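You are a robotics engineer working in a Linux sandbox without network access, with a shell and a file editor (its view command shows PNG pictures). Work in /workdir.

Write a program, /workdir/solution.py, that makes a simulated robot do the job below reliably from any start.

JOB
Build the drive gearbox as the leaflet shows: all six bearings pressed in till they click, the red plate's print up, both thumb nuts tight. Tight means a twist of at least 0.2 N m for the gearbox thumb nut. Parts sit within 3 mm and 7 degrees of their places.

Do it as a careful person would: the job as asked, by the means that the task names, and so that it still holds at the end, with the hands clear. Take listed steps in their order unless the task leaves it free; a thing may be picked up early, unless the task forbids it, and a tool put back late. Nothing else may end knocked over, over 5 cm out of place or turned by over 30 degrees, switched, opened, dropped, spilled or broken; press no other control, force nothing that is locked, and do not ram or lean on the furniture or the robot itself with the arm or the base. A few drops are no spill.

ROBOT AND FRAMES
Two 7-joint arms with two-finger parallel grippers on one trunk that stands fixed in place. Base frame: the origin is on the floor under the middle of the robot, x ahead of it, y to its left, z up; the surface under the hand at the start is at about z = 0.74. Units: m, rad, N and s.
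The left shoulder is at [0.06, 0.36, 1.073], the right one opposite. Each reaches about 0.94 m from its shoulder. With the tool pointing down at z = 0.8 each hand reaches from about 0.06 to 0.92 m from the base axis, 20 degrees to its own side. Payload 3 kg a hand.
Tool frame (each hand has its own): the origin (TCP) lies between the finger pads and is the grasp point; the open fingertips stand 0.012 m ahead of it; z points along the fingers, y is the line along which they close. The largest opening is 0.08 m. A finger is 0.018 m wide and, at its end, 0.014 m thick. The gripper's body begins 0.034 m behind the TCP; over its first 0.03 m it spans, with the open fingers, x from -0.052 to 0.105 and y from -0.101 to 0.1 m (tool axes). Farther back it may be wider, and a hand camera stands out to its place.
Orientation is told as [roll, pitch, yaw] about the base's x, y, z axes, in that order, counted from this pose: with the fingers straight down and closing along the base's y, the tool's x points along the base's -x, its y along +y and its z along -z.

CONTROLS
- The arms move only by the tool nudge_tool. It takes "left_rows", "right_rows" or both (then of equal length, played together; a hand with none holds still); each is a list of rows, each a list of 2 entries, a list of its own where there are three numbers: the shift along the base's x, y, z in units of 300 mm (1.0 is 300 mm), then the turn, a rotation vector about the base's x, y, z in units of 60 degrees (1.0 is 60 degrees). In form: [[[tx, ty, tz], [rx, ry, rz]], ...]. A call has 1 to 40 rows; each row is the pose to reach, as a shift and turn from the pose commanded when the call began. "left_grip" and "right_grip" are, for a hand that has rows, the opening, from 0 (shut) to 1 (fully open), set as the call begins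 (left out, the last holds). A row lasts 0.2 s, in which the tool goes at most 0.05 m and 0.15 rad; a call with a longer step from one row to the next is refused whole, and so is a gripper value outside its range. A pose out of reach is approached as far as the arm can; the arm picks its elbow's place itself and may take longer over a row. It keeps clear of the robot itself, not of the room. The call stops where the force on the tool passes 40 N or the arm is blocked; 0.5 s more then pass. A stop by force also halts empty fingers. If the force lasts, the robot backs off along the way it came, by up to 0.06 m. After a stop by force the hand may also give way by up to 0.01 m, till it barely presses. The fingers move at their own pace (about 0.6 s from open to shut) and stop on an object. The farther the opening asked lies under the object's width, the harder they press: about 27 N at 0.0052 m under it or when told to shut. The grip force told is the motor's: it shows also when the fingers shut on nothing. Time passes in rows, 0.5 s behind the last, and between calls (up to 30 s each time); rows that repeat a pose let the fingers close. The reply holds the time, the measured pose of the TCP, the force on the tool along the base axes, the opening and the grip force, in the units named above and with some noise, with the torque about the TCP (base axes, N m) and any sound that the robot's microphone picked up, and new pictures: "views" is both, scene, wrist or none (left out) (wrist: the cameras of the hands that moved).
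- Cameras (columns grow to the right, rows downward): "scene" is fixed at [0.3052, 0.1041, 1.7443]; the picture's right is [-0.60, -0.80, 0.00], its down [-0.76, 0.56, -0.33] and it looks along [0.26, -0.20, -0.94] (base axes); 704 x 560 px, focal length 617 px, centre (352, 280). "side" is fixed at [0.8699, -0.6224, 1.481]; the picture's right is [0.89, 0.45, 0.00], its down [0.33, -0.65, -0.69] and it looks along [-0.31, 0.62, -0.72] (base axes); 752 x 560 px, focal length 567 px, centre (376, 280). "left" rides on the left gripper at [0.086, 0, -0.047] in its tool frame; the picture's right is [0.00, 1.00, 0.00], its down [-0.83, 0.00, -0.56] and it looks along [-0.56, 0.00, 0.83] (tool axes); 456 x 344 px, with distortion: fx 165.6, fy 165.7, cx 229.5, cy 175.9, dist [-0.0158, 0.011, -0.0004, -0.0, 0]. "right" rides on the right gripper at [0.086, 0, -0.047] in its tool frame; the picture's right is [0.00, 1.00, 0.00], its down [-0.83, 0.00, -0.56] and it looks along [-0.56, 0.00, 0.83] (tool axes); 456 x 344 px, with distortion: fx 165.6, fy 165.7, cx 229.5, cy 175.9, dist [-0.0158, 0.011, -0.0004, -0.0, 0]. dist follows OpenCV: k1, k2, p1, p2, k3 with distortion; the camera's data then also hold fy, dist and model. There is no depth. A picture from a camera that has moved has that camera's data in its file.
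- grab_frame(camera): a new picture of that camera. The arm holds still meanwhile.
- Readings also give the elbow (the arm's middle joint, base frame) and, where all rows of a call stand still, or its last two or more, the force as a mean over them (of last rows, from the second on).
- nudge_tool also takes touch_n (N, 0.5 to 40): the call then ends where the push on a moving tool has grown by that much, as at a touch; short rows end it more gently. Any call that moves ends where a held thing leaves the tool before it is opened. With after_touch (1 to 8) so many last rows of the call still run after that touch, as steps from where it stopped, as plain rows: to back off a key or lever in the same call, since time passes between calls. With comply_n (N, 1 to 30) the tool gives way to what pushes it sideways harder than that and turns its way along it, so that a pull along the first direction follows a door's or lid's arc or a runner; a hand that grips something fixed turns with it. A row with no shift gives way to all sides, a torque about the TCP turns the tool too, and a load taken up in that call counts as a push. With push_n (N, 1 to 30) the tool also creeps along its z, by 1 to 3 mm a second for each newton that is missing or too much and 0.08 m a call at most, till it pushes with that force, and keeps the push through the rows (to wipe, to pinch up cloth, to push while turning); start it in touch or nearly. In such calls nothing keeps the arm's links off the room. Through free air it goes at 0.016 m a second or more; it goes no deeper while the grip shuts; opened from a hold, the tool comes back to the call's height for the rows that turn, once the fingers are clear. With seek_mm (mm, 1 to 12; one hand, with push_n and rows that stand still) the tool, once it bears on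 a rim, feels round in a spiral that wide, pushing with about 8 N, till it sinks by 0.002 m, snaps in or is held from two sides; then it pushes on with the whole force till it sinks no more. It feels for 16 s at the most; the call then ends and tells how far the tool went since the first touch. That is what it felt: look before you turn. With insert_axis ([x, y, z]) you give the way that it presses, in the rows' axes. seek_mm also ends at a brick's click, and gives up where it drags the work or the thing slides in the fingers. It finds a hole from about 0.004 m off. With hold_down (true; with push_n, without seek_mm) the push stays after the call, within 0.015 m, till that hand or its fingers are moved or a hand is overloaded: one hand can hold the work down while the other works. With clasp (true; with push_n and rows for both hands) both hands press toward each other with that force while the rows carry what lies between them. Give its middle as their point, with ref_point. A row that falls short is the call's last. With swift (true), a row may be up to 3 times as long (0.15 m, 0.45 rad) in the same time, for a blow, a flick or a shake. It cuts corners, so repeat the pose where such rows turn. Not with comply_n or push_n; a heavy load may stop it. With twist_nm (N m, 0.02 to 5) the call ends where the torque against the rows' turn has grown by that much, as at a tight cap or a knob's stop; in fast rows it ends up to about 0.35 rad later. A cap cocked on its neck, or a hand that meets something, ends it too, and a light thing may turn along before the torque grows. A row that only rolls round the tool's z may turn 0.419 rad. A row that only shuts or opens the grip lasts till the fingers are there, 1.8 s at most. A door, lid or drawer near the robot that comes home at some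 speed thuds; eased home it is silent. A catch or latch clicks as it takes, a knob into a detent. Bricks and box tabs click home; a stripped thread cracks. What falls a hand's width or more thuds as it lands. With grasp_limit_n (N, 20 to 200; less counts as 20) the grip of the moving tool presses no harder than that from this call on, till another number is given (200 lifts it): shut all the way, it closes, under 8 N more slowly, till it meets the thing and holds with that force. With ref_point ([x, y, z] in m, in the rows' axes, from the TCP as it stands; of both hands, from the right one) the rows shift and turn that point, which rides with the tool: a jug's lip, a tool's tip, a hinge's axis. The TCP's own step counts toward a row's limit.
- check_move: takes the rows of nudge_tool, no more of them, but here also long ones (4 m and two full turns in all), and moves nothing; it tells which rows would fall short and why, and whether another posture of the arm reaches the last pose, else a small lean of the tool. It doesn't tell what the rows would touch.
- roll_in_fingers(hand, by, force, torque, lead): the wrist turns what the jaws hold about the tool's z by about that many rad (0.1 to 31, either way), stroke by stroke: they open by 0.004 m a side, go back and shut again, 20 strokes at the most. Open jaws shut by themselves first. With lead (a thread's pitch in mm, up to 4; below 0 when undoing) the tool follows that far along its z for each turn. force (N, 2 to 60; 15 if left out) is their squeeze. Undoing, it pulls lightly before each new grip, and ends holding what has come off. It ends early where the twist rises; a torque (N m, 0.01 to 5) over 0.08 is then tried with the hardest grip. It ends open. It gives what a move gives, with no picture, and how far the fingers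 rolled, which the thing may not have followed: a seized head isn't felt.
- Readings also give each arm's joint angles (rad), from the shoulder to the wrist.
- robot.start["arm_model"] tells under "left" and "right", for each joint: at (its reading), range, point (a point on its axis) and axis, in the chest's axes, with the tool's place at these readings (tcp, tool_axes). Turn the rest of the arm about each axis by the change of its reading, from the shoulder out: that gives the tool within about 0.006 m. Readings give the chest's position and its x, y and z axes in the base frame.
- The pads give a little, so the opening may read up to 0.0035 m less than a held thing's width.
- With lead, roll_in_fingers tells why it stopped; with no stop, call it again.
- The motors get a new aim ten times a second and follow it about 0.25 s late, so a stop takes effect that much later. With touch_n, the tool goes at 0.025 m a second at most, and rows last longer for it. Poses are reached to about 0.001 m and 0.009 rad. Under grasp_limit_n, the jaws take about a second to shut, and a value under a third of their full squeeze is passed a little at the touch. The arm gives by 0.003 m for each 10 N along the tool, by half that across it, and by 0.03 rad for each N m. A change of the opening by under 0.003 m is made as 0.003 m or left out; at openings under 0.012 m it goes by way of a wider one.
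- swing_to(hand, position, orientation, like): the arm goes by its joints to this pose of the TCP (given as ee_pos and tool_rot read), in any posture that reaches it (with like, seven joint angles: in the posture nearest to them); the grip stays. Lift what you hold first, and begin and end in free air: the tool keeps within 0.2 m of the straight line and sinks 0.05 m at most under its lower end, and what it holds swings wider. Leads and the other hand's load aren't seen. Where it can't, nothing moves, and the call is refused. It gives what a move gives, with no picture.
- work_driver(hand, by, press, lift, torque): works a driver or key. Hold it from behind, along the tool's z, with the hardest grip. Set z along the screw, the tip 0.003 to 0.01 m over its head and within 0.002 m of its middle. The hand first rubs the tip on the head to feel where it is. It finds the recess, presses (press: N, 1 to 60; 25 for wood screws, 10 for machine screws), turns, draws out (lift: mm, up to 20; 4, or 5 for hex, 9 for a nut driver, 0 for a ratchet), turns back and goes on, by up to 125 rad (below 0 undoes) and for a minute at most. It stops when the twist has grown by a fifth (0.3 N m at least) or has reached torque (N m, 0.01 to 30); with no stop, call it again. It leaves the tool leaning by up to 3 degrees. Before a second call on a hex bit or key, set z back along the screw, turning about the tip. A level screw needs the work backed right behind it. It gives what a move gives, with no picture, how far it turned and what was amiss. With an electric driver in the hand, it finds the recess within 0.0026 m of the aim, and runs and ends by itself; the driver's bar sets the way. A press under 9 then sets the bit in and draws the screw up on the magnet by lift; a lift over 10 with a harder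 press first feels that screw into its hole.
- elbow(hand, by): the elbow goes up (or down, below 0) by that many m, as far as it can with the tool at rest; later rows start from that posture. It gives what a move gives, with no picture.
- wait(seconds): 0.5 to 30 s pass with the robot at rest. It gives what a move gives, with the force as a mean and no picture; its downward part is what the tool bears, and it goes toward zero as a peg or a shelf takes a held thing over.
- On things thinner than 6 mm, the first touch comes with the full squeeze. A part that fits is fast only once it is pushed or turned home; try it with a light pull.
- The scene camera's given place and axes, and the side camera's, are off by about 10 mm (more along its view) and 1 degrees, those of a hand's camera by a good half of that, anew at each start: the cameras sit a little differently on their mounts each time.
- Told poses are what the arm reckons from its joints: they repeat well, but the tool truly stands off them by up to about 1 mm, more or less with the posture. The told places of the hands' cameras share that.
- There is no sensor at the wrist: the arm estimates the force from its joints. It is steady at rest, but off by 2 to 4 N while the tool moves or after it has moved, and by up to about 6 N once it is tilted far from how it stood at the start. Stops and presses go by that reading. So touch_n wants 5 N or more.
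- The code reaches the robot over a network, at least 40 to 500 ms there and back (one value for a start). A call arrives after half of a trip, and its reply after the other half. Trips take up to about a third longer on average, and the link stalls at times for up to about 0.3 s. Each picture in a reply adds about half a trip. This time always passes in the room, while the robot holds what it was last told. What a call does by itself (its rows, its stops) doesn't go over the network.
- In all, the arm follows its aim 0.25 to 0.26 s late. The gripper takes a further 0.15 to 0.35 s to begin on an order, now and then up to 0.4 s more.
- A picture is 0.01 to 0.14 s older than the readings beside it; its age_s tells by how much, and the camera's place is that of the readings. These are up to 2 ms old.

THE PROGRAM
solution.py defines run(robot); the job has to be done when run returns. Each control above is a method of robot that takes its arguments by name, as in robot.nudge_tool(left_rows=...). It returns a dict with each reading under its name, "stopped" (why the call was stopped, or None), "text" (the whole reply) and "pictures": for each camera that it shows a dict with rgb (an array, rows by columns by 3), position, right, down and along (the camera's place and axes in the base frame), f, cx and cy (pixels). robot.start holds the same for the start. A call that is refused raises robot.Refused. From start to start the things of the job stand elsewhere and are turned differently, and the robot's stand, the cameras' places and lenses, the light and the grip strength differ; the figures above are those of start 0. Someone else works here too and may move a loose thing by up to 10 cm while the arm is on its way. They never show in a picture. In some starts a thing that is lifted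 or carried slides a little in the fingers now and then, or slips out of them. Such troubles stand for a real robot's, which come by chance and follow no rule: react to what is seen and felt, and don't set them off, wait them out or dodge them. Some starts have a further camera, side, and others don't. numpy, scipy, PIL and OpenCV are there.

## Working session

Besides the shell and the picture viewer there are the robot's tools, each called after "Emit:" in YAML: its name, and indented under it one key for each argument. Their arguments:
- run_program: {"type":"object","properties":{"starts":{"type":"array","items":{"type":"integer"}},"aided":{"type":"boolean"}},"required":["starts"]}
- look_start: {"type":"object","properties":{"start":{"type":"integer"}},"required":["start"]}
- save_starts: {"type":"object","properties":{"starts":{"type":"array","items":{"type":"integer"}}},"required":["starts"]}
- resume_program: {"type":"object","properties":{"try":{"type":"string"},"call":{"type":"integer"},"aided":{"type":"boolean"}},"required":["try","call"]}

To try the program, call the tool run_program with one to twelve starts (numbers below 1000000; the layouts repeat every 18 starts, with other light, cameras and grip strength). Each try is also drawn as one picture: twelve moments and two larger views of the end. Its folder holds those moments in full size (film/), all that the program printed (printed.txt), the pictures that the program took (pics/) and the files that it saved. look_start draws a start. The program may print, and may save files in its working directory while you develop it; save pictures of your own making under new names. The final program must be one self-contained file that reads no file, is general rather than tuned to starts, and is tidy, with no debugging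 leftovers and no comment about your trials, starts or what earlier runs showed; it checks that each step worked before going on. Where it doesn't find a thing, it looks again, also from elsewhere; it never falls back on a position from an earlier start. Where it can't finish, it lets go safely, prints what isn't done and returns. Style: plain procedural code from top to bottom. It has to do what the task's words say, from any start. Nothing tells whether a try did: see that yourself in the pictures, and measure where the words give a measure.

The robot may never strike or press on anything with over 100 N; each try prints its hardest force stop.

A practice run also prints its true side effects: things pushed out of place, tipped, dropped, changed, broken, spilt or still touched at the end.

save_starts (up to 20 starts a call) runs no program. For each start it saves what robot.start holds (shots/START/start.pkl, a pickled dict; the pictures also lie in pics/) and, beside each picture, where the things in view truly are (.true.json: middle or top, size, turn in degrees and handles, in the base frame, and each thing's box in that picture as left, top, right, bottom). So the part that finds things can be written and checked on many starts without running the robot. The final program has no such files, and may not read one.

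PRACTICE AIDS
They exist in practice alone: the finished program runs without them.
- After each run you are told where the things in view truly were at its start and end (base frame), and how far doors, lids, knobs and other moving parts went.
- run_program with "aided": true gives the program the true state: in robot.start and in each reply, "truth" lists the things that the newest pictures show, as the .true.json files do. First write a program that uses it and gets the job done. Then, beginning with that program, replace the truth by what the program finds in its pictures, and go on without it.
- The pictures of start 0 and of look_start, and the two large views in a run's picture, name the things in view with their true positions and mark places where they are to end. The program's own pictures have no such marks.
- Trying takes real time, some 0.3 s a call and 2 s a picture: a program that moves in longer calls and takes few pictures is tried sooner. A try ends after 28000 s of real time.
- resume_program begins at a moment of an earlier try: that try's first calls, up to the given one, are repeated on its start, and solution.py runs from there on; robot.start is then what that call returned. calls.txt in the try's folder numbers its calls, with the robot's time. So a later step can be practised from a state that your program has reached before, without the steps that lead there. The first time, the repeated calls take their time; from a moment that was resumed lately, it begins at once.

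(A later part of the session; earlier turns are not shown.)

```bash
cd /workdir; cat src/f_strays.py src/b_wander.py
```

```text
# ---------------------------------------------------------------- parts that have gone astray

def look_round(job, middle, z):
    """Pictures of a place from four sides."""
    hand = nearest_hand(job, [*middle[:2], z])
    pose, home = tool([*middle[:2], z], 0), np.array([0.55, 0.25 * SIDES[hand]])
    while spare_reach(hand, pose) < 0.02:
        pose[:2] += 0.03 * (home - pose[:2])
    yaws, views = yaws_at(hand, pose, 9)[1::2], []
    for yaw in yaws[::1 if job.aim[hand][3] < yaws.mean() else -1]:
        travel(job, hand, lifted(job, tool(pose, yaw), obstacles(job), 0, 10 * MM), opening=0)
        views.append(hand_view(job, hand))
        if np.hypot(*(pose[:2] - job.base[:2])) < 0.1:
            fit_base(job, views[-1], 4 * MM)
    return views


def look_for(job, scene, kind, place, half):
    """The score and the lie of the likeliest part of this kind within `half` of a place."""
    step, z = next_step(job, kind), 0.865 if half > 0.05 or kind == 'plate' else 0.83
    for _ in range(2):
        views = look_round(job, place, z)
        middle, axes, score = find_lie(views, scene, kind, known_things(job), place, half, spot_of(job, step, step.seat))
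        if score < 0.5 or (np.hypot(*(middle - place)[:2]) < 0.015 and z - middle[2] < 0.11):
            break
        place, half, z = middle, 0.012, middle[2] + (0.105 if kind == 'plate' else 0.075)
    return score, middle, axes


def new_places(job, scene, kind):
    """The places beside the gearbox at which the scene shows something new of this kind's colour."""
    labels, count = ndimage.label(scene.new & ~silhouettes(scene, known_things(job)))
    tint, picture, places = scene.colours[KIT[kind].colour], scene.picture, []
    areas = ndimage.sum(tint, labels, np.arange(1, count + 1))
    for label in 1 + np.argsort(-areas)[:np.sum(areas > 18)]:
        row, column = ndimage.center_of_mass(tint, labels, label)
        ray = scene.axes @ [column - picture['cx'], row - picture['cy'], picture['f']]
        places.append(scene.eye + ray * (TABLE + 0.012 - scene.eye[2]) / ray[2])
    return [place for place in places if 0.3 < place[0] < 1.0 and abs(place[1]) < 0.7][:3]


def resume(job, step, foot):
    """Finishes a step whose part was found in its place."""
    if step.kind in ('bearing', 'nut'):
        ways = [(cost, hand, yaw) for hand in job.calibrated for yaw, cost in approaches(job, step, hand)]
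        if not ways:
            raise Setback(f'no hand can get at the {step.kind} at {step.spot}')
        _, hand, yaw = min(ways)
        kit, place = KIT[step.kind], spot_of(job, step, 0)
        travel(job, hand, tool([*place[:2], 0.84], yaw), kit.width + 9 * MM)
        move(job, hand, (tool([*place[:2], foot + kit.height + TIPS + 10 * MM], yaw), NEAR))
        if step.kind == 'nut':
            grip_at(job, hand, tool([*place[:2], foot + kit.hold], yaw), 'nut', kit.width)
    finish(job, step)


def rescue(job, kind, middle, axes):
    """Picks up a part that lies anyhow, and puts it on the table: upright, or so that it can be set upright next."""
    grasp = choose_rescue(job, kind, middle, axes)
    hand, pose = grasp.hand, grasp.pose
    clear = max(grasp.body[:, 2].max() + 0.03, pose[2] + 0.02)
    travel(job, hand, at_height(pose, max(clear, 0.85)), grasp.width + 9 * MM)
    move(job, hand, (at_height(pose, clear - 8 * MM), NEAR * 2))
    width = grip_at(job, hand, pose, kind, grasp.width, 5.5 * MM)
    here = where(job, hand)
    offset = np.r_[np.zeros(3), np.arctan2(axes[1, 0], axes[0, 0]) - here[3]]
    job.held = SimpleNamespace(kind=kind, offset=offset, body=(grasp.body - here[:3]) @ about_z(here[3]),
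                               axis=grasp.axis @ about_z(here[3]), pitch=pose[4], width=width)
    put_down(job, grasp.final)
    rise(job, 0.86)


def retrieve(job, kind, middle, axes):
    """Does with a part that was found what its lie calls for."""
    kit, step = KIT[kind], LEAFLET[len(job.done)]
    body = middle + (body_of(kind) - [0, 0, kit.height / 2]) @ axes.T
    itself = (cKDTree(body[:, :2]).query(job.clutter[:, :2])[0] < 0.012) & (job.clutter[:, 2] < TABLE + 0.015)
    job.clutter = job.clutter[~itself]
    up = axes[2, 2] if kind in ONE_WAY_UP else abs(axes[2, 2])
    upright = up > np.cos(np.radians(4 if kind == 'plate' else 10))
    pose = np.r_[middle - [0, 0, kit.height / 2], np.arctan2(axes[1, 0], axes[0, 0]) * (kind == 'plate')]
    seat = spot_of(job, step, step.release if kind == 'nut' else step.seat)
    ground = min([TABLE, {'long shaft': RACK, 'plate': STAND}.get(kind, TABLE)], key=lambda z: abs(z - pose[2]))
    if upright and kind == step.kind and np.hypot(*(pose - seat)[:2]) < 3.5 * MM and pose[2] < seat[2] + 4 * MM:
        resume(job, step, pose[2])
    elif upright and pose[2] < ground + 3.5 * MM and not covers(KIT['base'].shape, job.base, middle, 0):
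        job.parts.append(SimpleNamespace(kind=kind, pose=at_height(pose, ground), score=SURE))
    else:
        rescue(job, kind, middle, axes)


def search(job, kind):
    """Looks for a part that is lacking: where the scene has changed, on the gearbox, then all over the table."""
    photograph(job)
    scene, found = compare_scene(job), [(0.58,)]
    job.parts = [part for part in job.parts if not marked(scene, scene.gone, part)]
    looks = [(place, 0.03, 0.15) for place in new_places(job, scene, kind)] + [(job.base[:3], 0.12, 0)] * bool(job.touched)
    for place, half, credit in looks:
        score, *lie = look_for(job, scene, kind, place, half)
        found.append((score + credit, *lie))
        if score + credit > 0.85:
            break
    _, *lie = max(found, key=lambda find: find[0])
    if lie:
        return retrieve(job, kind, *lie)
    read_scene(job)
    if lacking(job, kind) > 0:
        for place in np.mgrid[0.42:0.85:0.19, -0.38:0.5:0.2, TABLE:1].reshape(3, -1).T:
            score, *lie = look_for(job, scene, kind, place, 0.12)
            if score > 0.66:
                return retrieve(job, kind, *lie)
        job.setbacks += 10
        raise Setback(f'no {kind} is to be seen')


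# ---------------------------------------------------------------- seeing a part that has fallen
# Things are pairs of solids and their pose. A lie is the middle of a part and the matrix of its axes.

def part_model(kit):
    """A part about its middle: its rims, the flanks of its outline, and points on its skin.

    A rim point has its direction and the normals of its two faces, a point of the skin its normal.
    """
    solids, rims, skin = kit.shape[kit.shape[:, 6] > kit.shape[:, 5]], [], []
    for row in kit.shape:
        solid, ring = row[6] > row[5], list(zip(*rim(row)))
        for z, up in ((row[6], 1), (row[5] * solid, -1)):
            if not any(other[4] > row[4] and other[5] < z + up * 0.1 * MM < other[6] for other in solids):
                rims += [[*point, z, -normal[1], normal[0], 0, *normal * solid, 0, 0, 0, up]
                         for point, normal in ring[::2 if solid else 3]]
                skin += [[*point - normal * min(2 * MM, row[4] / 4), z, 0, 0, up] for point, normal in ring[::3] if solid]
        for z in np.arange(row[5] + 2 * MM, row[6] - MM, 5 * MM):
            skin += [[*point, z, *normal, 0] for point, normal in ring[::1 + len(ring) // 13]]
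    flanks = [[side * row[4], z - kit.height / 2] for row in solids if row[2] == 0
              for z in np.arange(row[5] + MM, row[6], 1.5 * MM) for side in (-1, 1)]
    rims, skin = np.array(rims, np.float32).reshape(-1, 4, 3), np.array(skin, np.float32).reshape(-1, 2, 3)
    rims[:, 0, 2] -= kit.height / 2
    skin[:, 0, 2] -= kit.height / 2
    return SimpleNamespace(rims=rims, flanks=np.array(flanks, np.float32).reshape(-1, 2),
                           skin=np.random.default_rng(0).permutation(skin))


def evidence(view, colour, things):
    """The edges and the colour in a picture that known things don't explain, and those things' heights."""
    ceiling, labels = np.full(view.hand.shape, TABLE - 0.01, np.float32), np.zeros(view.hand.shape, np.int32)
    explained = np.zeros(view.hand.shape, np.uint8)
    rows = [(row, pose) for solids, pose in things for row in solids]
    slices = [(z + pose[2], label, placed(np.insert(rim(row)[0], 2, z, axis=1), pose))
              for label, (row, pose) in enumerate(rows, 1) for z in np.arange(row[6], row[5], -2 * MM)]
    for z, label, points in sorted(slices, key=lambda piece: piece[0]):
        if ((points - view.eye) @ view.axes[:, 2]).min() > 0.01:
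            outline = cv2.convexHull(project(view, points).round().astype(np.int32))
            cv2.fillConvexPoly(ceiling, outline, z)
            cv2.fillConvexPoly(labels, outline, label)
    for solids, pose in things:
        eye = (view.eye - pose[:3]) @ about_z(pose[3])
        points, _ = contours(solids, eye)
        pixels = project(view, placed(points[~hidden(points, eye, solids)], pose))
        explained[tuple(pixels[in_picture(view, pixels)].round().astype(int).T[::-1])] = 1
    unexplained = 1 - cv2.dilate(explained, np.ones((5, 5)))
    layers = edges(view).reshape(8, *view.hand.shape)
    soft, sharp = (np.vstack([(cv2.GaussianBlur(layer, (0, 0), size) - cv2.GaussianBlur(layer, (0, 0), 2.5 + size))
                              * unexplained for layer in layers]) * gain for size, gain in ((1.5, 2.0), (0.3, 1.0)))
    tint = colour_maps(tones(view), view.hand == 0)[colour]
    labels = np.where(labels > 0, labels, ndimage.maximum_filter(labels, 5))
    for label in np.unique(labels[labels > 0]):
        own = tones(view)[labels == label]
        tint[labels == label] *= ramp(np.linalg.norm(own - np.median(own, axis=0), axis=1), 0.2, 0.4)
    ceiling[view.hand > 0] = ceiling[[0, -1]] = ceiling[:, [0, -1]] = 2
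    return SimpleNamespace(view=view, soft=soft, sharp=sharp, ceiling=ceiling, tint=tint)


def in_sight(sight, points):
    """The pixels of the points, and which of them no known thing hides."""
    pixels = project(sight.view, points)
    return pixels, sample(sight.ceiling, pixels, cv2.INTER_NEAREST) < points[..., 2] + 2 * MM


def colour_support(sights, skin, middles, axes):
    """For each lie of a part, how much of its upper side shows its colour."""
    turned = axes.transpose(0, 2, 1)
    points, normals = middles[:, None] + skin[:, 0] @ turned, skin[:, 1] @ turned
    upper, total, weight = normals[..., 2] > 0.3, 0, 0
    for sight in sights:
        pixels, shown = in_sight(sight, points)
        shown &= upper & ((normals @ (sight.view.eye - middles)[..., None])[..., 0] > 0.03)
        total, weight = total + (sample(sight.tint, pixels) * shown).sum(axis=1), weight + shown.sum(axis=1)
    return total / np.maximum(weight, 0.4 * len(sights) * np.maximum(upper.sum(axis=1), 2))


def edge_support(sights, rims, flanks, middles, axes, sharp):
    """For each lie of a part, how strong the edges are along its contours."""
    turned, total, weight = axes.transpose(0, 2, 1), 0, 0
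    along = np.concatenate([rims[:, 1] @ turned, np.repeat(turned[:, 2:], len(flanks), axis=1)], axis=1)
    for sight in sights:
        toward = (sight.view.eye - middles)[:, None] @ axes
        across = np.cross([0, 0, 1], toward) / np.hypot(toward[..., :1], toward[..., 1:2] + 1e-9)
        sides = across * flanks[:, :1] + flanks[:, 1:] * [0, 0, 1]
        points = middles[:, None] + np.concatenate([rims[:, 0] @ turned, sides @ turned], axis=1)
        pixels, shown = in_sight(sight, points)
        shown[:, :len(rims)] &= np.maximum(toward[:, 0] @ rims[:, 2].T, toward[:, 0] @ rims[:, 3].T) > 0
        dx, dy = np.moveaxis(project(sight.view, points + MM * along) - pixels, -1, 0)
        pixels[..., 1] += np.round(np.arctan2(dx, -dy) * 8 / np.pi) % 8 * len(sight.ceiling)
        total += (sample(sight.sharp if sharp else sight.soft, pixels) * shown).sum(axis=1)
        weight += shown.sum(axis=1)
    return total / np.maximum(weight, 0.25 * len(sights) * (len(rims) + len(flanks)))


def find_lie(views, scene, kind, things, middle, half, place):
    """The likeliest lie of a part within `half` of `middle`, on the table or on known things; and its score.

    `place` is the pose of the part's seat in the gearbox, into which it may have sunk.
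    """
    kit, random, step = KIT[kind], np.random.default_rng(0), 1.5 * MM
    model, sights = part_model(kit), [evidence(view, kit.colour, things) for view in views]
    size = max(kit.shape[:, 2:5].sum(axis=1).max(), kit.height / 2)
    reach = half + size + 0.01
    cells = np.moveaxis(np.mgrid[-reach:reach:step, -reach:reach:step, 0:1][..., 0], 0, -1) + [*middle[:2], 0]
    ground = np.full(cells.shape[:2], TABLE, np.float32)
    for solids, pose in things:
        x, y, _ = np.moveaxis((cells - pose[:3]) @ about_z(pose[3]), -1, 0)
        for row in solids[solids[:, 6] > solids[:, 5]]:
            ground = np.maximum(ground, np.where(outside(row, x, y) < 0, np.float32(pose[2] + row[6]), 0))
    pit = np.where(covers(kit.shape, place, cells, 2 * MM), np.minimum(ground, np.float32(place[2])), ground)
    pit = cv2.erode(pit, np.ones((3, 3)))
    hull = model.rims[model.rims[:, 2].any(axis=1), 0][::3]

    def over(heights, middles, axes):
        points = middles[:, None] + hull @ axes.transpose(0, 2, 1)
        under = sample(heights, (points - cells[0, 0])[..., 1::-1] / step, cv2.INTER_NEAREST)
        return (points[..., 2] - under).min(axis=1)

    def looks(middles, axes, count):
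        """The part's colour speaks for a lie; that the scene always showed a thing there speaks against it."""
        points = middles[:, None] + model.skin[:20, 0] @ axes.transpose(0, 2, 1)
        old = sample(scene.old, project(scene, points)).mean(axis=1) * np.where(abs(axes[:, 2, 2]) > 0.98, 0.4, 1.4)
        return colour_support(sights, model.skin[:count], middles, axes) - old

    def rate(middles, axes, count, sharp):
        every = 1 + len(model.rims) // count
        edge = edge_support(sights, model.rims[::every], model.flanks[::every | 1], middles, axes, sharp)
        sunk, afloat = ramp(over(pit, middles, axes), -1.5 * MM, -6 * MM), ramp(over(ground, middles, axes), 2 * MM, 0.02)
        return 4 * edge + 0.5 * looks(middles, axes, count) - 0.6 * sunk - 0.2 * afloat

    def fallen(spots):
        """Lies at these spots, turned at random and resting on the ground."""
        count = len(spots)
        tilt = np.where(random.random(count) < 0.4, random.uniform(0, np.pi / 2, count),
                        random.choice([0, 0, np.pi / 2, np.pi / 2, np.pi / 2, np.pi], count))
        heading, spin = random.uniform(0, 2 * np.pi, (2, count))
        axes = Rotation.from_euler('ZYZ', np.c_[heading, tilt / (6 if kind == 'plate' else 1), spin]).as_matrix()
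        middles = np.c_[spots, np.zeros(count)]
        middles[:, 2] = -over(ground, middles, axes) - random.exponential(2 * MM, count) * (tilt % (np.pi / 2) > 0)
        return middles, axes

    # Lies are drawn at random, then round the best so far, and the best of these climb on.
    seated = place[:3] + np.linspace([0, 0, 0], [0, 0, 0.045], 60) + [0, 0, kit.height / 2]
    found = [(seated, np.tile(about_z(place[3]), (60, 1, 1)))]
    found[0] += (rate(*found[0], 30, False),)
    spread_out = 1 + int(800 * half ** 2)
    for batch in range(spread_out + 4):
        spots = middle[:2] + random.uniform(-half, half, (6000, 2))
        if batch >= spread_out:
            middles, _, scores = map(np.concatenate, zip(*found))
            spots = random.choice(middles[np.argsort(-scores)[:300], :2], 6000) + random.normal(0, size / 4, (6000, 2))
        middles, axes = fallen(spots)
        best = np.argsort(-looks(middles, axes, 20) - 0.2 * random.random(6000))[:1000]
        found.append((middles[best], axes[best], rate(middles[best], axes[best], 30, False)))
    middles, axes, scores = map(np.concatenate, zip(*found))
    for keep, children, spread in ((400, 8, 2.5), (200, 10, 2), (100, 12, 1.5), (60, 16, 1.5), (40, 16, 1), (30, 20, 1),
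                                   (20, 24, 0.7), (12, 30, 0.5), (8, 40, 0.4), (5, 60, 0.25), (3, 80, 0.15)):
        best = np.argsort(-scores)[:keep]
        noise = random.normal(0, spread * MM, (2, keep, children, 3)) * random.random((2, keep, children, 1))
        noise[:, :, 0] = 0
        middles = (middles[best, None] + noise[0]).reshape(-1, 3)
        turns = Rotation.from_rotvec(1.5 * noise[1].reshape(-1, 3) / size).as_matrix()
        axes = turns @ np.repeat(axes[best], children, axis=0)
        scores = rate(middles, axes, 200 if spread < 1 else 60, spread <= 1)
        best = scores.reshape(keep, children).argmax(axis=1) + children * np.arange(keep)
        middles, axes, scores = middles[best], axes[best], scores[best]
    return middles[scores.argmax()], axes[scores.argmax()], float(scores.max())
```

```bash
cd /workdir; cat src/d_survey.py
```

```text
# ---------------------------------------------------------------- finding the things

WORK_MIDDLE, WORK_HALF = (0.62, 0.02), (0.36, 0.52)
CELL = 2.5 * MM
SURE = 2.0   # the score of a part that was seen from near by


def built_solids(job, kinds=KIT):
    """The base and those of its parts that are of these kinds, in the base's frame."""
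    return np.vstack([KIT['base'].shape] + [shifted(KIT[done.kind].shape, done.at + [0, 0, done.seat])
                                            for done in job.done if done.kind in kinds])


def known_things(job, without=None):
    """The gearbox and the loose parts, as pairs of solids and their pose."""
    return [(built_solids(job), at_height(job.base, TABLE))] + [(KIT[part.kind].shape, part.pose)
                                                                 for part in job.parts if part is not without]


def obstacles(job, without=None):
    """Points on the tops of all that stands on the table."""
    return np.vstack([job.clutter] + [placed(tops(solids), pose) for solids, pose in known_things(job, without)])


def lacking(job, kind):
    """How many parts of this kind are still needed and not in sight or in the hand."""
    have = job.parts + ([job.held] if job.held else [])
    return sum(s.kind == kind for s in LEAFLET[len(job.done):]) - sum(part.kind == kind for part in have)


def next_step(job, kind):
    return next((step for step in LEAFLET[len(job.done):] if step.kind == kind), LEAFLET[len(job.done)])


def spot_of(job, step, height):
    """The pose of the step's part when its foot is at this height over its place."""
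    return np.r_[placed(step.at, job.base)[:2], TABLE + height, job.base[3]]


def scan(view, kinds, middle, half):
    """The places in a picture that look like upright parts of these kinds."""
    found, tile = [], max(0.025, 0.08 * (view.eye[2] - TABLE))
    for x in middle[0] + np.arange(tile - half[0], half[0], 2 * tile):
        for y in middle[1] + np.arange(tile - half[1], half[1], 2 * tile):
            for kind in kinds:
                foot = RACK if kind == 'long shaft' else TABLE
                score, xs, ys = match_part(view, kind, (x, y), tile + 3 * MM, foot, 1.25 * MM)
                peaks = (score == cv2.dilate(score, np.ones((11, 11)))) & (score > 0.2)
                found += [SimpleNamespace(kind=kind, pose=np.array([xs[i], ys[j], foot, 0]), score=score[i, j])
                          for i, j in np.argwhere(peaks[1:-1, 1:-1]) + 1]
    return found


def adopt(job, candidates):
    """Takes the likeliest candidates for the parts that are lacking."""
    for part in candidates:
        part.score -= 0.35 * sum(miss.kind == part.kind and np.hypot(*(part.pose - miss.pose)[:2]) < 0.012
                                 for miss in job.misses)
    for part in sorted(candidates, key=lambda part: -part.score):
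        place, margin = part.pose[:3], KIT[part.kind].radius - 3 * MM
        taken = any(covers(KIT[other.kind].shape, other.pose, place, margin) for other in job.parts)
        on_base = covers(KIT['base'].shape, job.base, place, margin)
        if lacking(job, part.kind) > 0 and part.score > 0.25 and not (taken or on_base):
            job.parts.append(part)


def large_things(view, maps, cells):
    """Masks of what is larger than any small part, and of the wooden rack."""
    labels, _ = ndimage.label(maps['thing'] > 0.4)
    spans = [max(side.stop - side.start for side in box) for box in ndimage.find_objects(labels)]
    large = np.array([0, *spans])[labels] * CELL > 0.07
    wood = maps['seen'] & (maps['thing'] < 0.2) & ~ndimage.binary_dilation(large, iterations=3)
    warmth = np.where(wood, maps['warmth'], 0)
    warmth = np.clip(warmth - ndimage.median_filter(warmth, (1, 61)), 0, 0.1)
    outline = shape([0, 0, 68, 15, 4, 0, 29])[0]
    (i, j), angle, score = match_outline(warmth, CELL, outline)
    middle = cells[i, j] + (view.eye - cells[i, j]) * 0.02 / (view.eye[2] - TABLE)
    x, y, _ = np.moveaxis((cells - middle) @ about_z(angle), -1, 0)
    return large, (outside(outline, x, y) < 2 * MM) & (score > 0.03)


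def cell_of(cells, points):
    index = np.round((np.asarray(points)[..., :2] - cells[0, 0, :2]) / CELL).astype(int)
    return tuple(np.moveaxis(np.clip(index, 0, np.array(cells.shape[:2]) - 1), -1, 0))


def find_clutter(job, view, cells, large, rack, maps):
    """Points on the tops of the things that are not known parts of the kit."""
    stand, unseen = np.zeros(large.shape, bool), ~maps['seen']
    small, _ = ndimage.label(ndimage.binary_opening((maps['thing'] > 0.5) & ~large, np.ones((3, 3))))
    for thing in [SimpleNamespace(kind='base', pose=job.base), *job.parts]:
        seen_at = cells + (view.eye - cells) * min(KIT[thing.kind].height, 0.03) / (view.eye[2] - TABLE)
        margin = {'base': 0.022, 'plate': 0.012}.get(thing.kind, 0.004)
        own = covers(KIT[thing.kind].shape, thing.pose, seen_at, margin)
        large = large & ~own
        small[np.isin(small, small[own])] = 0
        stand |= own & (thing.kind == 'plate' and thing.pose[2] > TABLE + 7 * MM)
    large = ndimage.binary_closing(large, np.ones((3, 3))) | large
    off_table = large & (cells[..., 0] < 0.34)
    sheet = large & ~off_table & ndimage.maximum_filter(ndimage.uniform_filter(1.0 * (large | unseen), 55) > 0.9, 75)
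    box = ndimage.binary_erosion(large, iterations=7)
    low = np.select([off_table, box, sheet, large, rack, stand, small > 0, unseen],
                    [0, 0.052, 0.02, 0.012, 0.029, 0.013, 0.014, 0], -1)

    # The largest things are taken to lean back from their near edge, as the leaflet does.
    run = np.zeros(large.shape)
    for row in range(1, len(run)):
        run[row] = (ndimage.maximum_filter1d(run[row - 1], 3) + CELL) * sheet[row]
    rays = view.eye - cells[sheet]
    high = cells[sheet] + rays * (1.73 * run[sheet] / (rays[:, 2] - 1.73 * rays[:, 0]))[:, None] + [0, 0, 0.012]
    flat = (cells + low[..., None] * [0, 0, 1])[::2, ::2][low[::2, ::2] >= 0]
    return np.vstack([flat, high[sheet[cell_of(cells, high)] & (high[:, 2] < 0.95)][::3]])


def find_gearbox(job, view, guess, within):
    """The pose of the base near the guess, going by the plate once that covers it; and its score."""
    plate = next((done for done in job.done if done.kind == 'plate'), None)
    if plate:
        pose, score = find_slab(view, 'plate', [*guess[:2], TABLE + plate.seat], within)
    else:
        pose, score = find_slab(view, 'base', [*guess[:2], TABLE], within, ('bronze',) * bool(job.done))
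    if job.done and np.cos(pose[3] - job.base[3]) < 0:
        pose[:3] = placed([2 * KIT['base'].shape[0, 0], 0, 0], pose)
        pose[3] += np.pi
    return at_height(pose, TABLE), score


def silhouettes(view, things):
    """The pixels that the things cover, and a margin round them."""
    mask = np.zeros(view.hand.shape, np.uint8)
    for solids, pose in things:
        points = placed(np.vstack([tops(solids), tops(solids) * [1, 1, 0]]), pose)
        cv2.fillConvexPoly(mask, cv2.convexHull(project(view, points).round().astype(np.int32)), 1)
    return ndimage.binary_dilation(mask, iterations=3)


def compare_scene(job):
    """The scene's view, with maps of the things that are new since the first picture, old, or gone."""
    first, view = (as_view(job.scenes[k], job.errors['scene']) for k in (0, -1))
    before, view.colours = (colour_maps(tones(each), each.hand == 0) for each in (first, view))
    then, now = (cv2.GaussianBlur(each.picture['rgb'].astype(np.float32), (0, 0), 1) for each in (first, view))
    shade = np.clip(64 * (now.sum(axis=2) + 20) / (then.sum(axis=2) + 20), 1, 255).astype(np.uint8)
    then *= cv2.medianBlur(shade, 51)[..., None] / 64   # the arms' shadows may have moved
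    changed = np.linalg.norm(now - then, axis=2) > 0.2 * (np.maximum(now, then).max(axis=2) + 40)
    changed |= silhouettes(view, job.touched) | (view.colours['thing'] > ndimage.maximum_filter(before['thing'], 3) + 0.3)
    things = ndimage.binary_fill_holes(view.colours['thing'] > 0.3)
    view.new = ndimage.binary_fill_holes(changed & things)
    view.gone = changed & ~ndimage.binary_dilation(things, iterations=3)
    old = things & ~ndimage.binary_dilation(changed, iterations=2) & ~silhouettes(view, known_things(job)[:1])
    view.old = np.pad(old[1:-1, 1:-1], 1).astype(np.float32)
    return view


def marked(view, mask, part):
    """Whether the mask is set where the view shows the part's top."""
    top = part.pose[:3] + [0, 0, KIT[part.kind].height]
    return bool(sample(mask.astype(np.uint8), project(view, [[top]]), cv2.INTER_NEAREST))


def read_scene(job):
    """Finds the base, the parts that stand as they were laid out, and all else that is in the way."""
    if not job.base_known:
        job.base, _ = find_gearbox(job, as_view(job.scenes[-1], job.errors['scene']), (0.55, -0.04), 0.33)
    view = compare_scene(job)
    job.parts = [part for part in job.parts if part.score == SURE]
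    if lacking(job, 'plate') > 0:
        pose, score = find_slab(view, 'plate', [0.62, -0.04, STAND], 0.3)
        plate = SimpleNamespace(kind='plate', pose=pose, score=score)
        job.parts += [plate] * (score > 0.5 and not marked(view, view.new, plate))

    maps = top_view(view, np.add(WORK_MIDDLE, (0.05, 0)), np.add(WORK_HALF, (0.12, 0.1)), TABLE, CELL)
    cells = np.stack(np.broadcast_arrays(maps['x'][:, None], maps['y'], TABLE), -1)
    large, rack = large_things(view, maps, cells)
    beside_large = ndimage.binary_dilation(large, iterations=4)
    candidates = scan(view, [kind for kind in KIT if kind != 'plate' and lacking(job, kind) > 0], WORK_MIDDLE, WORK_HALF)
    for part in candidates:
        cell = cell_of(cells, part.pose)
        part.score -= 0.3 * (beside_large[cell] and part.score < 0.8)
        part.score -= 0.25 * {'short shaft': rack[cell], 'long shaft': not rack[cell]}.get(part.kind, 0)
    adopt(job, [part for part in candidates if not marked(view, view.new, part)])
    job.clutter = find_clutter(job, view, cells, large, rack, maps)


def photograph(job):
    """Takes a picture of the scene without the arms, and keeps it beside the first one."""
    park(job)
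    job.scenes[1:] = [job.robot.grab_frame(camera='scene')['pictures']['scene']]


def survey(job):
    photograph(job)
    read_scene(job)
    job.surveyed = True


def camera_error(sightings, point, spread):
    """The camera's error and the point's x, y that best explain the (picture, pixel) sightings."""
    def misses(guess):
        seen = [project(as_view(picture, guess[:6]), [*guess[6:], point[2]]) - pixel for picture, pixel in sightings]
        return np.r_[np.concatenate(seen) / 0.15, guess[:6] / spread]
    fit = least_squares(misses, np.r_[np.zeros(6), point[:2]], x_scale=0.01)
    return fit.x[:6], np.array([*fit.x[6:], point[2]]), abs(fit.fun[:-6]).max() * 0.15


def calibrate(job, hand):
    """Learns how the hand's camera sits, by looking at one bearing from several sides."""
    def awkwardness(part):
        pose = tool([*part.pose[:2], 0.83], 0)
        others = obstacles(job, part)
        distance = np.hypot(*(others[:, :2] - pose[:2]).T)
        return (max(0.08 - spare_reach(hand, pose), 0) * 100 + (distance[others[:, 2] > 0.82].min(initial=1) < 0.19) * 5
                + max(0.04 - distance.min(), 0) * 100 + (part.kind != 'bearing') * 2 - 5 * part.score
                - spare_reach(hand, pose))

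    part = min((part for part in job.parts if part.kind in ('bearing', 'spacer', 'nut')), key=awkwardness)
    lift = np.array([0, 0, KIT[part.kind].height])
    spread = np.array([0.006, 0.006, 0.012, 0.012, 0.012, 0.012])
    top, sightings, middle = part.pose[:3] + lift, [], part.pose[:3]
    yaws = yaws_at(hand, top, 25)[::-SIDES[hand]]
    job.errors[hand], job.surveyed = np.zeros(6), False
    for turn, ahead, aside, z in ((5, 0, 0, 0.92), (4, 0.04, 0, 0.83), (8, 0, 0.07, 0.83), (8, 0, -0.07, 0.83),
                                  (8, 0, 0, 0.83), (15, 0, 0, 0.83), (21, 0, 0, 0.83)):
        travel(job, hand, tool(placed([ahead, aside, 0], [*top[:2], z, yaws[turn]]), yaws[turn]), opening=0.06)
        view = hand_view(job, hand)
        pose, score = find_part(view, part.kind, top - lift, 0.012 if sightings else 0.03)
        if score < 0.62:
            job.misses.append(part)
            raise Setback(f'no {part.kind} where the scene camera saw one')
        sightings.append((view.picture, project(view, pose[:3] + lift)))
        job.errors[hand], top, worst = camera_error(sightings, top, spread)
    for _ in range(2):
        views = [as_view(picture, job.errors[hand]) for picture, _ in sightings]
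        poses = [align(view, KIT[part.kind].shape, [*top - lift, 0], [2 * MM, 2 * MM, 0, 0])[0] for view in views]
        sightings = [(view.picture, project(view, pose[:3] + lift)) for view, pose in zip(views, poses)]
        job.errors[hand], top, worst = camera_error(sightings, top, spread)
    if worst > 0.9:
        job.misses.append(part)
        raise Setback(f"the views of the {hand} hand's camera disagree")
    job.landmarks.append((project(as_view(job.scenes[-1], job.errors['scene']), middle + lift), top))
    job.calibrated.append(hand)
    job.surveyed = True


def fit_base(job, view, spread=7 * MM):
    """Measures the base anew in a hand's picture; returns whether it was there."""
    hiding = built_solids(job)
    if job.held:
        pose = held_pose(job, where(job, job.busy))
        inside = (pose[:3] - job.base[:3]) @ about_z(job.base[3])
        hiding = np.vstack([hiding, shifted(KIT[job.held.kind].shape, inside)])
    hiding = hiding + [0, 0, 0, 0, 0.4 * MM, 0, 0]
    crisp = built_solids(job, ('bearing', 'plate'))
    pose, _ = align(view, crisp, [*job.base[:2], TABLE, job.base[3]], [spread, spread, 0, spread / 0.15], hiding)
    pose, contrast = align(view, crisp, pose, [1.5 * MM, 1.5 * MM, 2 * MM, 0.01], hiding)
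    if contrast > 0.1:
        job.base = pose
    return contrast > 0.1


def nearest_hand(job, place):
    return max(job.calibrated, key=lambda hand: min(spare_reach(hand, tool(place, 0)), 0.15) + 0.1 * (hand == job.busy))


def find_base(job):
    """Looks at the whole base from near by, to learn its place and which end is which."""
    hand = nearest_hand(job, job.base)
    yaw = min(yaws_at(hand, job.base), key=lambda yaw: abs(np.cos(yaw - job.base[3])) + 0.1 * abs(yaw))
    travel(job, hand, tool(placed([0.02, 0, 0.13], [*job.base[:3], yaw]), yaw))
    view = hand_view(job, hand)
    job.base, score = find_gearbox(job, view, job.base, 0.03)
    job.base_known = score > 0.4 and fit_base(job, view)
    if not job.base_known:
        job.surveyed = False
        raise Setback('no base where the scene camera saw it')


def get_bearings(job):
    """Calibrates the hands' cameras, and corrects the scene camera by what they measure."""
    for hand in SIDES:
        if hand not in job.calibrated:
            calibrate(job, hand)
    scene, rough = as_view(job.scenes[-1], job.errors['scene']), job.base
    find_base(job)
    ends = np.array([[-0.0877, 0, 0.014], [0.0923, 0, 0.014]])
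    seen = project(scene, placed(ends[::1 if np.cos(rough[3] - job.base[3]) > 0 else -1], rough))
    pixels, points = map(np.array, zip(*job.landmarks, *zip(seen, placed(ends, job.base))))
    job.errors['scene'] = least_squares(
        lambda error: np.r_[(project(as_view(job.scenes[-1], error), points) - pixels).ravel(), error / 0.015],
        np.zeros(6), x_scale=0.01, loss='soft_l1').x
    read_scene(job)
```

```bash
cd /workdir; cat src/e_plan.py; cat dev/wrap.py | head -120; cat dev/x4.py; cat /tmp/cfg.py
```

```text
# ---------------------------------------------------------------- choosing a grasp
# A grasp has a part, a hand, the tool's pose, and the part's offset from the TCP.

SWEEP = np.radians(33)   # how far a gear is turned either way to find the hexagon
STEEP = np.radians(62)   # the greatest pitch at which the hand still gets near the table


def crowding(room):
    """What it costs to have so little room round the hand."""
    return (max(14 * MM - room, 0) / (5 * MM)) ** 2


def whim(job):
    """A chance cost that grows with the setbacks of this step, so that other ways get tried."""
    return 0.4 * min(job.setbacks, 8) * job.random.random()


def grasps(job, part, hand, pitches=(0.0,)):
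    """The ways in which the hand can take the part, each with its cost."""
    kit, points = KIT[part.kind], obstacles(job, part)
    yaws = yaws_at(hand, part.pose)
    if part.kind == 'plate':
        across = part.pose[3] + np.pi / 2 + np.pi * np.arange(-3, 3)
        yaws = across[(across > yaws[0]) & (across < yaws[-1])]
    for pitch in pitches:
        rise = max(kit.hold - 12 * MM * abs(np.sin(pitch)), lowest_height(pitch) - part.pose[2])
        for yaw in yaws:
            offset = np.array([-7.5 * MM * np.sin(pitch), 0, -rise, part.pose[3] - yaw])
            if part.kind == 'plate':
                offset[:2] += (about_z(offset[3]) @ [-SPOTS['IN'][0] / 2 * MM, 0, 0])[:2]
            pose = tool_for(offset, part.pose, pitch)
            spare = spare_reach(hand, pose)
            if spare < 0:
                continue
            above = points[points[:, 2] > max(part.pose[2], pose[2] - TIPS - 4 * MM)]
            room = clearance(above, pose, kit.width + 10 * MM)
            if room > -4 * MM:
                turn = abs(yaw - job.aim[hand][3])
                cost = crowding(room) + 0.15 * turn + 4 * abs(pitch) + 40 * max(0.025 - spare, 0) + (hand != job.busy)
                yield SimpleNamespace(part=part, hand=hand, pose=pose, offset=offset, cost=cost + whim(job))


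def is_hexagonal(kind):
    return 'gear' in kind or kind == 'spacer'


def approaches(job, step, hand):
    """The yaws at which the hand can put the step's part in its place, each with its cost."""
    kit, points = KIT[step.kind], obstacles(job)
    target = spot_of(job, step, step.release + kit.hold)
    if step.kind == 'plate':
        target[:2] = placed([SPOTS['IN'][0] / 2 * MM, 0, 0], job.base)[:2]
    spare = spare_reach(hand, tool(target, 0))
    least, greatest = yaws_at(hand, target, 2)
    points = points[points[:, 2] > target[2] - TIPS]
    sweep = SWEEP if is_hexagonal(step.kind) else 0
    resting = at_height(target, TABLE + SHOULDER + kit.hold - 3 * MM)
    for yaw in job.base[3] + np.radians(np.arange(-450, 540, 180 if step.kind == 'plate' else 15)):
        if spare < 0 or not least + sweep / 2 < yaw < greatest - sweep / 2:
            continue
        room = min([clearance(points, tool(target, yaw), kit.width + 9 * MM)]
                   + [clearance(points, tool(resting, yaw + turn), kit.width) for turn in (-sweep, sweep) if sweep])
        camera = placed([-0.086, 0, 0], tool(target, yaw))
        cost = crowding(room) + 10 * np.hypot(*(camera - job.base[:3])[:2]) + 60 * max(0.03 - spare, 0)
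        if room > -2 * MM:
            yield yaw, cost + whim(job)


def choose(job, step):
    """The best grasp from which the step's part can go straight to its place, or None."""
    options = []
    for hand in job.calibrated:
        ways = list(approaches(job, step, hand))
        for part in [part for part in job.parts if part.kind == step.kind and ways]:
            for grasp in grasps(job, part, hand):
                for yaw, cost in ways:
                    if grasp.cost < 7 and (step.kind != 'plate' or np.cos(yaw + grasp.offset[3] - job.base[3]) > 0.999):
                        options.append((grasp.cost + cost + 0.1 * abs(yaw - grasp.pose[3]), grasp, yaw))
    return min(options, key=lambda option: option[0])[1:] if options else None


def choose_fetch(job, step):
    """The best grasp of the step's part, leaning if need be."""
    pitches = np.radians([0, -6, -11, -16, -20, 12, 18, 24, 30, 36])
    options = [grasp for part in job.parts if part.kind == step.kind
               for hand in job.calibrated for grasp in grasps(job, part, hand, pitches)]
    if not options:
        raise Setback(f'no hand can take the {step.kind}')
    return min(options, key=lambda grasp: grasp.cost)


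def body_of(kind):
    """Points all over a part, about its foot."""
    kit, model = KIT[kind], part_model(KIT[kind])
    return np.vstack([tops(kit.shape), np.vstack([model.rims[:, 0], model.skin[:, 0]]) + [0, 0, kit.height / 2]])


def holds_on(kind, middle, axes):
    """The ways to grip a fallen part: the point, the part's axis and its width there, and the tool's yaws."""
    kit = KIT[kind]
    if kind == 'plate':
        yaws = np.arctan2(axes[1, 0], axes[0, 0]) + np.pi * np.arange(-2.5, 3)
        return [(middle + axes[:, 0] * SPOTS[spot][0] / 2 * MM, axes[:, 2], kit.width, yaws) for spot in ('IN', 'OUT')]
    holds = []
    for axis in [axes[:, 2]] if kind in ONE_WAY_UP else [axes[:, 2], -axes[:, 2]]:
        heading, foot = np.arctan2(axis[1], axis[0]), middle - axis * kit.height / 2
        heights = {'short shaft': (29, 19), 'long shaft': (29, 19, 50), 'standoff': (24, 15)}.get(kind)
        points = [foot + axis * height * MM for height in heights] if heights else [middle]
        yaws = heading + np.radians(np.arange(-540, 540, 15))
        yaws = yaws[abs(axis[1] * np.cos(yaws) - axis[0] * np.sin(yaws)) < (0.12 if heights else 0.45)]
        holds += [(point, axis, kit.width, yaws) for point in points]
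        if abs(axis[2]) < 0.3:   # a part on its side can also be moved by its two ends
            holds.append((middle, axis, kit.height, heading + np.pi * np.arange(-2.5, 3)))
    return holds


def turn_upright(kind, pitch, axis, height):
    """The pitch at which to put a part down, and the cost of that.

    The part is gripped at this pitch and this height over its foot; its axis is given in the tool's heading.
    """
    if abs(axis[1]) > 0.8:
        return pitch, 6
    tilt = np.arctan2(axis[0], axis[2]) - 2 * np.pi * (axis[2] < 0 < axis[0] < 0.5)
    upright, tall, cost = pitch - tilt, KIT[kind].height > 0.02, 6 * abs(axis[1])
    if tall and not -0.4 < upright < STEEP:   # it is laid on its side, to be gripped better
        final = upright + np.sign(tilt) * np.pi / 2
        return final, cost + 4 + 50 * abs(final - np.clip(final, -0.53, STEEP))
    if kind == 'plate':
        return np.clip(upright, -0.4, 0.4), cost + 30 * max(abs(upright) - 0.3, 0)
    final = np.clip(upright, -0.4, STEEP if tall or upright > 2 else 0.85)
    drop = max(lowest_height(final) - TABLE - height - 3 * MM, 0)
    return final, cost + 2 * abs(upright - final) + 500 * drop * tall


def choose_rescue(job, kind, middle, axes):
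    """The best grasp of a part that lies anyhow."""
    kit, points, options = KIT[kind], obstacles(job), []
    body = middle + (body_of(kind) - [0, 0, kit.height / 2]) @ axes.T
    for hand in job.calibrated:
        least, greatest = yaws_at(hand, middle, 2)
        for point, axis, width, yaws in holds_on(kind, middle, axes):
            for yaw, pitch in product(yaws[(yaws > least) & (yaws < greatest)], np.radians([0, -15, -30, 15, 30])):
                final, cost = turn_upright(kind, pitch, axis @ about_z(yaw), (point - middle) @ axis + kit.height / 2)
                cost += abs(pitch) + (hand != job.busy) + whim(job)
                for up, aside in product((3, 7, 10.5), (0,) if kind == 'plate' else (0, -4.5, 4.5)):
                    pose = tool(point + np.array([aside * np.cos(yaw), aside * np.sin(yaw), up]) * MM, yaw, pitch)
                    options.append(SimpleNamespace(hand=hand, pose=pose, width=width, final=final, axis=axis, body=body,
                                                   cost=cost + 0.03 * up + 0.15 * abs(aside)))
    best = SimpleNamespace(cost=25)
    for grasp in sorted(options, key=lambda grasp: grasp.cost):
        pose = grasp.pose
        if grasp.cost < best.cost and pose[2] > lowest_height(pose[4]) - 1.5 * MM and spare_reach(grasp.hand, pose) > 0:
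            pose[2] = max(pose[2], lowest_height(pose[4]))
            above = points[points[:, 2] > pose[2] - 0.025]
            room = min(clearance(above, pose, grasp.width + gap) for gap in (9 * MM, 0))
            grasp.cost += (max(4 * MM - room, 0) / (2 * MM)) ** 2
            if grasp.cost < best.cost and (kind == 'plate' or clearance(body, pose, grasp.width + 0.015) > MM):
                best = grasp
    if best.cost == 25:
        raise Setback(f'no hand can get at the fallen {kind}')
    return best


def free_place(job, pitch):
    """The tool's pose at which to lay the held part down: in the open, and easy to take again."""
    hand, held, here, points = job.busy, job.held, job.aim[job.busy], obstacles(job)
    tree, body = cKDTree(points[:, :2]), held_points(job, tool(np.zeros(3), 0, pitch))
    z = max(TABLE - body[:, 2].min(), lowest_height(pitch))
    axis = about_y(pitch - held.pitch) @ held.axis
    lying = KIT[held.kind].height > 0.02 and abs(axis[2]) < 0.7
    finishers = {other: [yaw for yaw, _ in approaches(job, next_step(job, held.kind), other)] for other in job.calibrated}
    options = []
    for place in np.mgrid[0.36:0.79:0.02, -0.44:0.47:0.02].reshape(2, -1).T:
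        gap = tree.query(place)[0]
        if gap < 0.03:
            continue
        near = [other for other in finishers if spare_reach(other, tool([*place, 0.76], 0)) > 0.04]
        leads = np.array([yaw - job.base[3] - yaws_at(other, place, 2).mean() for other in near for yaw in finishers[other]])
        outward = np.arctan2(*(place - shoulder_of(hand)[:2])[::-1])
        for yaw in yaws_at(hand, place, 13):
            easy = len(leads) and (held.kind != 'plate' or abs(wrapped(yaw + held.offset[3] + leads)).min() < 2)
            cost = 3 * np.hypot(*(place - here[:2])) + 0.2 * abs(yaw - here[3]) + 8 * (not easy) + 60 * max(0.06 - gap, 0)
            if pitch < 0.7 or abs(yaw - outward) < 0.9:
                options.append((cost + whim(job), tool([*place, z], yaw, pitch)))
    least, best = np.inf, None
    for cost, pose in sorted(options, key=lambda option: option[0]):
        if cost >= least or min(spare_reach(hand, pose), spare_reach(hand, tool(pose + [0, 0, 0.06, 0, 0, 0], 0))) < 0.02:
            continue
        gap = tree.query(placed(body[::5], pose)[:, :2])[0].min()
        cost += 100 * max(0.04 - gap, 0) + 20 * (gap < 0.012)
        poses = [pose]
        if lying:   # it is to be gripped next with the hand leaning over its top
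            yaws = yaws_at(hand, pose, 2)
            turn = wrapped(pose[3] + np.arctan2(-axis[1], -axis[0]) - yaws.mean())
            poses.append(tool([*pose[:2], lowest_height(-0.52)], yaws.mean() + turn, -0.52))
            cost += 5 * (abs(turn) > 2 or spare_reach(hand, poses[1]) < 0.02)
        if cost < least:
            cost += sum(crowding(clearance(points[points[:, 2] > TABLE], pose, held.width + 10 * MM)) for pose in poses)
        if cost < least:
            least, best = cost, poses[0]
    if least > 25:
        raise Setback('no free place on the table')
    return best


# ======== development logging (not part of the final program)
import pickle as _pk, functools as _ft, traceback as _tb, time as _tm
np.set_printoptions(precision=1, suppress=True, linewidth=200)
_out = open('out.txt', 'w'); _LOG = []; _D = SimpleNamespace(job=None, depth=0, truth=None, calls=0)
_print = print
def _t(): return _D.job.read['time'] if _D.job else 0
def _log(*a): _print('%6.1f' % _t(), '  ' * _D.depth, *a, file=_out, flush=True)
def print(*a): _log('PRINT', *a)
def _f(v):
    if isinstance(v, np.ndarray): return str(v * 1000) if v.size <= 8 else 'arr'
    if isinstance(v, (tuple, list)): return '(' + ' '.join(map(_f, v[:4])) + ')'
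    if isinstance(v, (float, np.floating)): return '%.4g' % v
    if isinstance(v, SimpleNamespace):
        if hasattr(v, 'robot') or hasattr(v, 'picture'): return ''
        if hasattr(v, 'spot'): return v.kind + '@' + v.spot
        if hasattr(v, 'part'): return '%s/%s%s c%.1f' % (v.part.kind, v.hand, _f(v.pose), getattr(v, 'cost', 0))
        if hasattr(v, 'final'): return '%s%s final %.2f c%.1f' % (v.hand, _f(v.pose), v.final, v.cost)
        if hasattr(v, 'kind'): return v.kind
        if hasattr(v, 'view'): return ''
    return '' if callable(v) else str(v)[:60]
def _wrap(name, before):
    fn = globals().get(name)
    if fn is None: return
    @_ft.wraps(fn)
    def w(*a, **k):
        if a and hasattr(a[0], 'robot'): _D.job = a[0]
        if before: _log('>', name, *[_f(x) for x in a if _f(x)]); _D.depth += 1
        try: r = fn(*a, **k)
        finally: _D.depth -= before
        if name == 'find_lie': pass
        elif not before: _log('=', name, *[_f(x) for x in a if _f(x) not in ('', 'arr')], '->', _f(r))
        elif r is not None: _log('<', name, _f(r))
        j = _D.job
        if name == 'read_scene': _log('base', _f(j.base), '|', '; '.join('%s %.0f %.0f %.2f' % (p.kind, p.pose[0] * 1e3, p.pose[1] * 1e3, p.score) for p in j.parts))
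        if name in ('calibrate', 'get_bearings'): _log('errors', {k: v * 1000 for k, v in j.errors.items()})
        if name == 'take': _log('offset', _f(j.held.offset), _f(j.held.width))
        if name == 'finish': _log('DONE', len(j.done), _f(a[1]), _truth(j, a[1]))
        if name == 'find_lie': a = a[1:]; _log('LIE', a[1], r[0] * 1e3, 'tilt %.0f head %.0f score %.2f' % (np.degrees(np.arccos(np.clip(r[1][2, 2], -1, 1))), np.degrees(np.arctan2(r[1][1, 2], r[1][0, 2])), r[2]), [(t['centre'], t['tilt'], t['yaw']) for t in _D.truth or [] if t['name'].split()[-1] == a[1].split()[-1] and np.linalg.norm(t['centre'] - r[0]) < 0.03]); _LOG[-1]['lie'] = (a[1], r)
        if name in ('survey', 'search'): _dump()
        return r
    globals()[name] = w
def _truth(j, s):
    p = placed(s.at, j.base)
    return [(t['name'], t['centre'], t['foot_top_z'], t['yaw'], t['tilt']) for t in _D.truth or [] if np.hypot(*(t['centre'][:2] - p[:2])) < 0.012 and t['name'].split()[-1] in s.kind]
_seen = set()
def _new(l):
    key = ''.join(c for c in l if not c.isdigit()); new = key not in _seen or l.startswith('heard'); _seen.add(key); return new
_CAP = globals().get('_CAP', 1700)
def _dump(): _pk.dump(_LOG, open('log.pkl', 'wb'))
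class _Robot:
    def __init__(s, r): s.r = r; s.start = r.start; s.Refused = r.Refused
    def __getattr__(s, n):
        def call(**k):
            if _t() > _CAP: raise RuntimeError('time cap')
            r = getattr(s.r, n)(**k); j = _D.job; _D.calls += 1
            if r.get('truth'): _D.truth = r['truth']
            if n == 'grab_frame':
                c = k['camera']; p = dict(r['pictures'][c]); p['rgb'] = cv2.imencode('.jpg', p['rgb'], [1, 98, cv2.IMWRITE_JPEG_SAMPLING_FACTOR, cv2.IMWRITE_JPEG_SAMPLING_FACTOR_444])[1]
                _LOG.append(dict(cam=c, pic=p, t=_t(), tag=_tb.extract_stack()[-3].name if c != 'scene' else 'scene', truth=r.get('truth'), err=j.errors.get(c), base=j.base, done=len(j.done),
                                 held=j.held and (j.held.kind, j.held.offset.copy()), tool=where(j, c) if c != 'scene' else None, w=j.read.get(c + '_grip_width'), parts=[(q.kind, q.pose.copy()) for q in j.parts]))
                _log('# picture', len(_LOG) - 1, c, 'call', _D.calls)
            elif n in ('nudge_tool', 'swing_to', 'wait', 'roll_in_fingers'):
                h = k.get('hand') or ('left' if 'left_rows' in k else 'right' if 'right_rows' in k else j.busy)
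                extra = [(l[:300] if _new(l) else l[:18]) for l in r['text'].split('\n') if not l.startswith(('left_', 'right_', 'chest', 'time:', 'left joints', 'right joints', 'stops so far'))]
                _log('.', h[0], len(k.get(h + '_rows', [])), {a: b for a, b in k.items() if a in ('touch_n', 'twist_nm', 'push_n')} or '', np.array(r[h + '_ee_pos']) * 1000, np.array(r[h + '_tool_rot']) * 1000,
                     'F', np.array(r[h + '_contact_force']), 'T%.2f w%.1f g%.0f' % (r[h + '_wrist_torque'][2], r[h + '_grip_width'] * 1000, r[h + '_gripper_force']), 'q', np.array(r[h + '_joint angles'])[[2, 4, 5, 6]], extra or '')
            return r
        return call
for _n in 'search survey read_scene calibrate get_bearings find_base look_at take put_down fetch aim_at enter slide_home press_bearing install tighten recover let_go look_for retrieve rescue resume finish'.split(): _wrap(_n, 1)
for _n in 'find_part find_slab align is_seated choose choose_fetch choose_rescue free_place find_lie new_places'.split(): _wrap(_n, 0)
_run = run
def run(robot):
    try: _run(_Robot(robot))
    except Exception: _log(_tb.format_exc()); _print(_tb.format_exc()[-60:])
    finally: _log('CPU %.0f' % _tm.process_time()); _dump()

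# forced drops
_XR = SimpleNamespace(rng=None, plan=None, travels=0, seen=set())
_take, _travel, _move = take, travel, move
def take(job, grasp):
    _take(job, grasp)
    if _XR.rng is None: _XR.rng = np.random.default_rng(int(abs(job.robot.start['right_ee_pos'][0]) * 1e5))
    n = len(job.done); first = n not in _XR.seen; _XR.seen.add(n); _XR.travels = 0; r = _XR.rng
    _XR.plan = (int(r.random() < _XGLIDE) + 1, r.uniform(0.15, 1)) if first and r.random() < _XP(n) else None
def travel(job, hand, goal, opening=None, margin=10 * MM):
    global move
    _XR.travels += 1
    if not (job.held and _XR.plan and _XR.plan[0] == _XR.travels): return _travel(job, hand, goal, opening, margin)
    share = _XR.plan[1]; _XR.plan = None
    def cut(job, hand, *legs, **k):
        global move
        move = _move
        poses, slow = [job.aim[hand]], 6 if _XR.travels == 2 else 1
        for g, speed in legs:
            c = g - poses[-1]; poses += list(np.linspace(poses[-1], g, 2 + int(slow * max(np.linalg.norm(c[:3]) / speed, np.linalg.norm(c[3:]) / 0.7) / 0.2))[1:])
        i = max(int(share * len(poses)) - 2, 1)
        move(job, hand, *[(p, 9) for p in poses[1:i]], turn_rate=9)
        move(job, hand, *[(p, 9) for p in poses[i:i + 4]], turn_rate=9, opening=job.held.width + 7 * MM, rest=1)
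        _log('FORCED', job.held.kind, _XR.travels, '%.2f' % share, where(job, hand) * 1e3)
        set_fingers(job, hand, 0)
        raise Setback('forced drop')
    move = cut
    try: _travel(job, hand, goal, opening, margin)
    finally: move = _move
_CAP = 2300; _XGLIDE = 0.5
def _XP(n): return [0.1, 0.1, 0.1, 0.3, 0.3, 0.3][n] if n < 6 else 0.5
```

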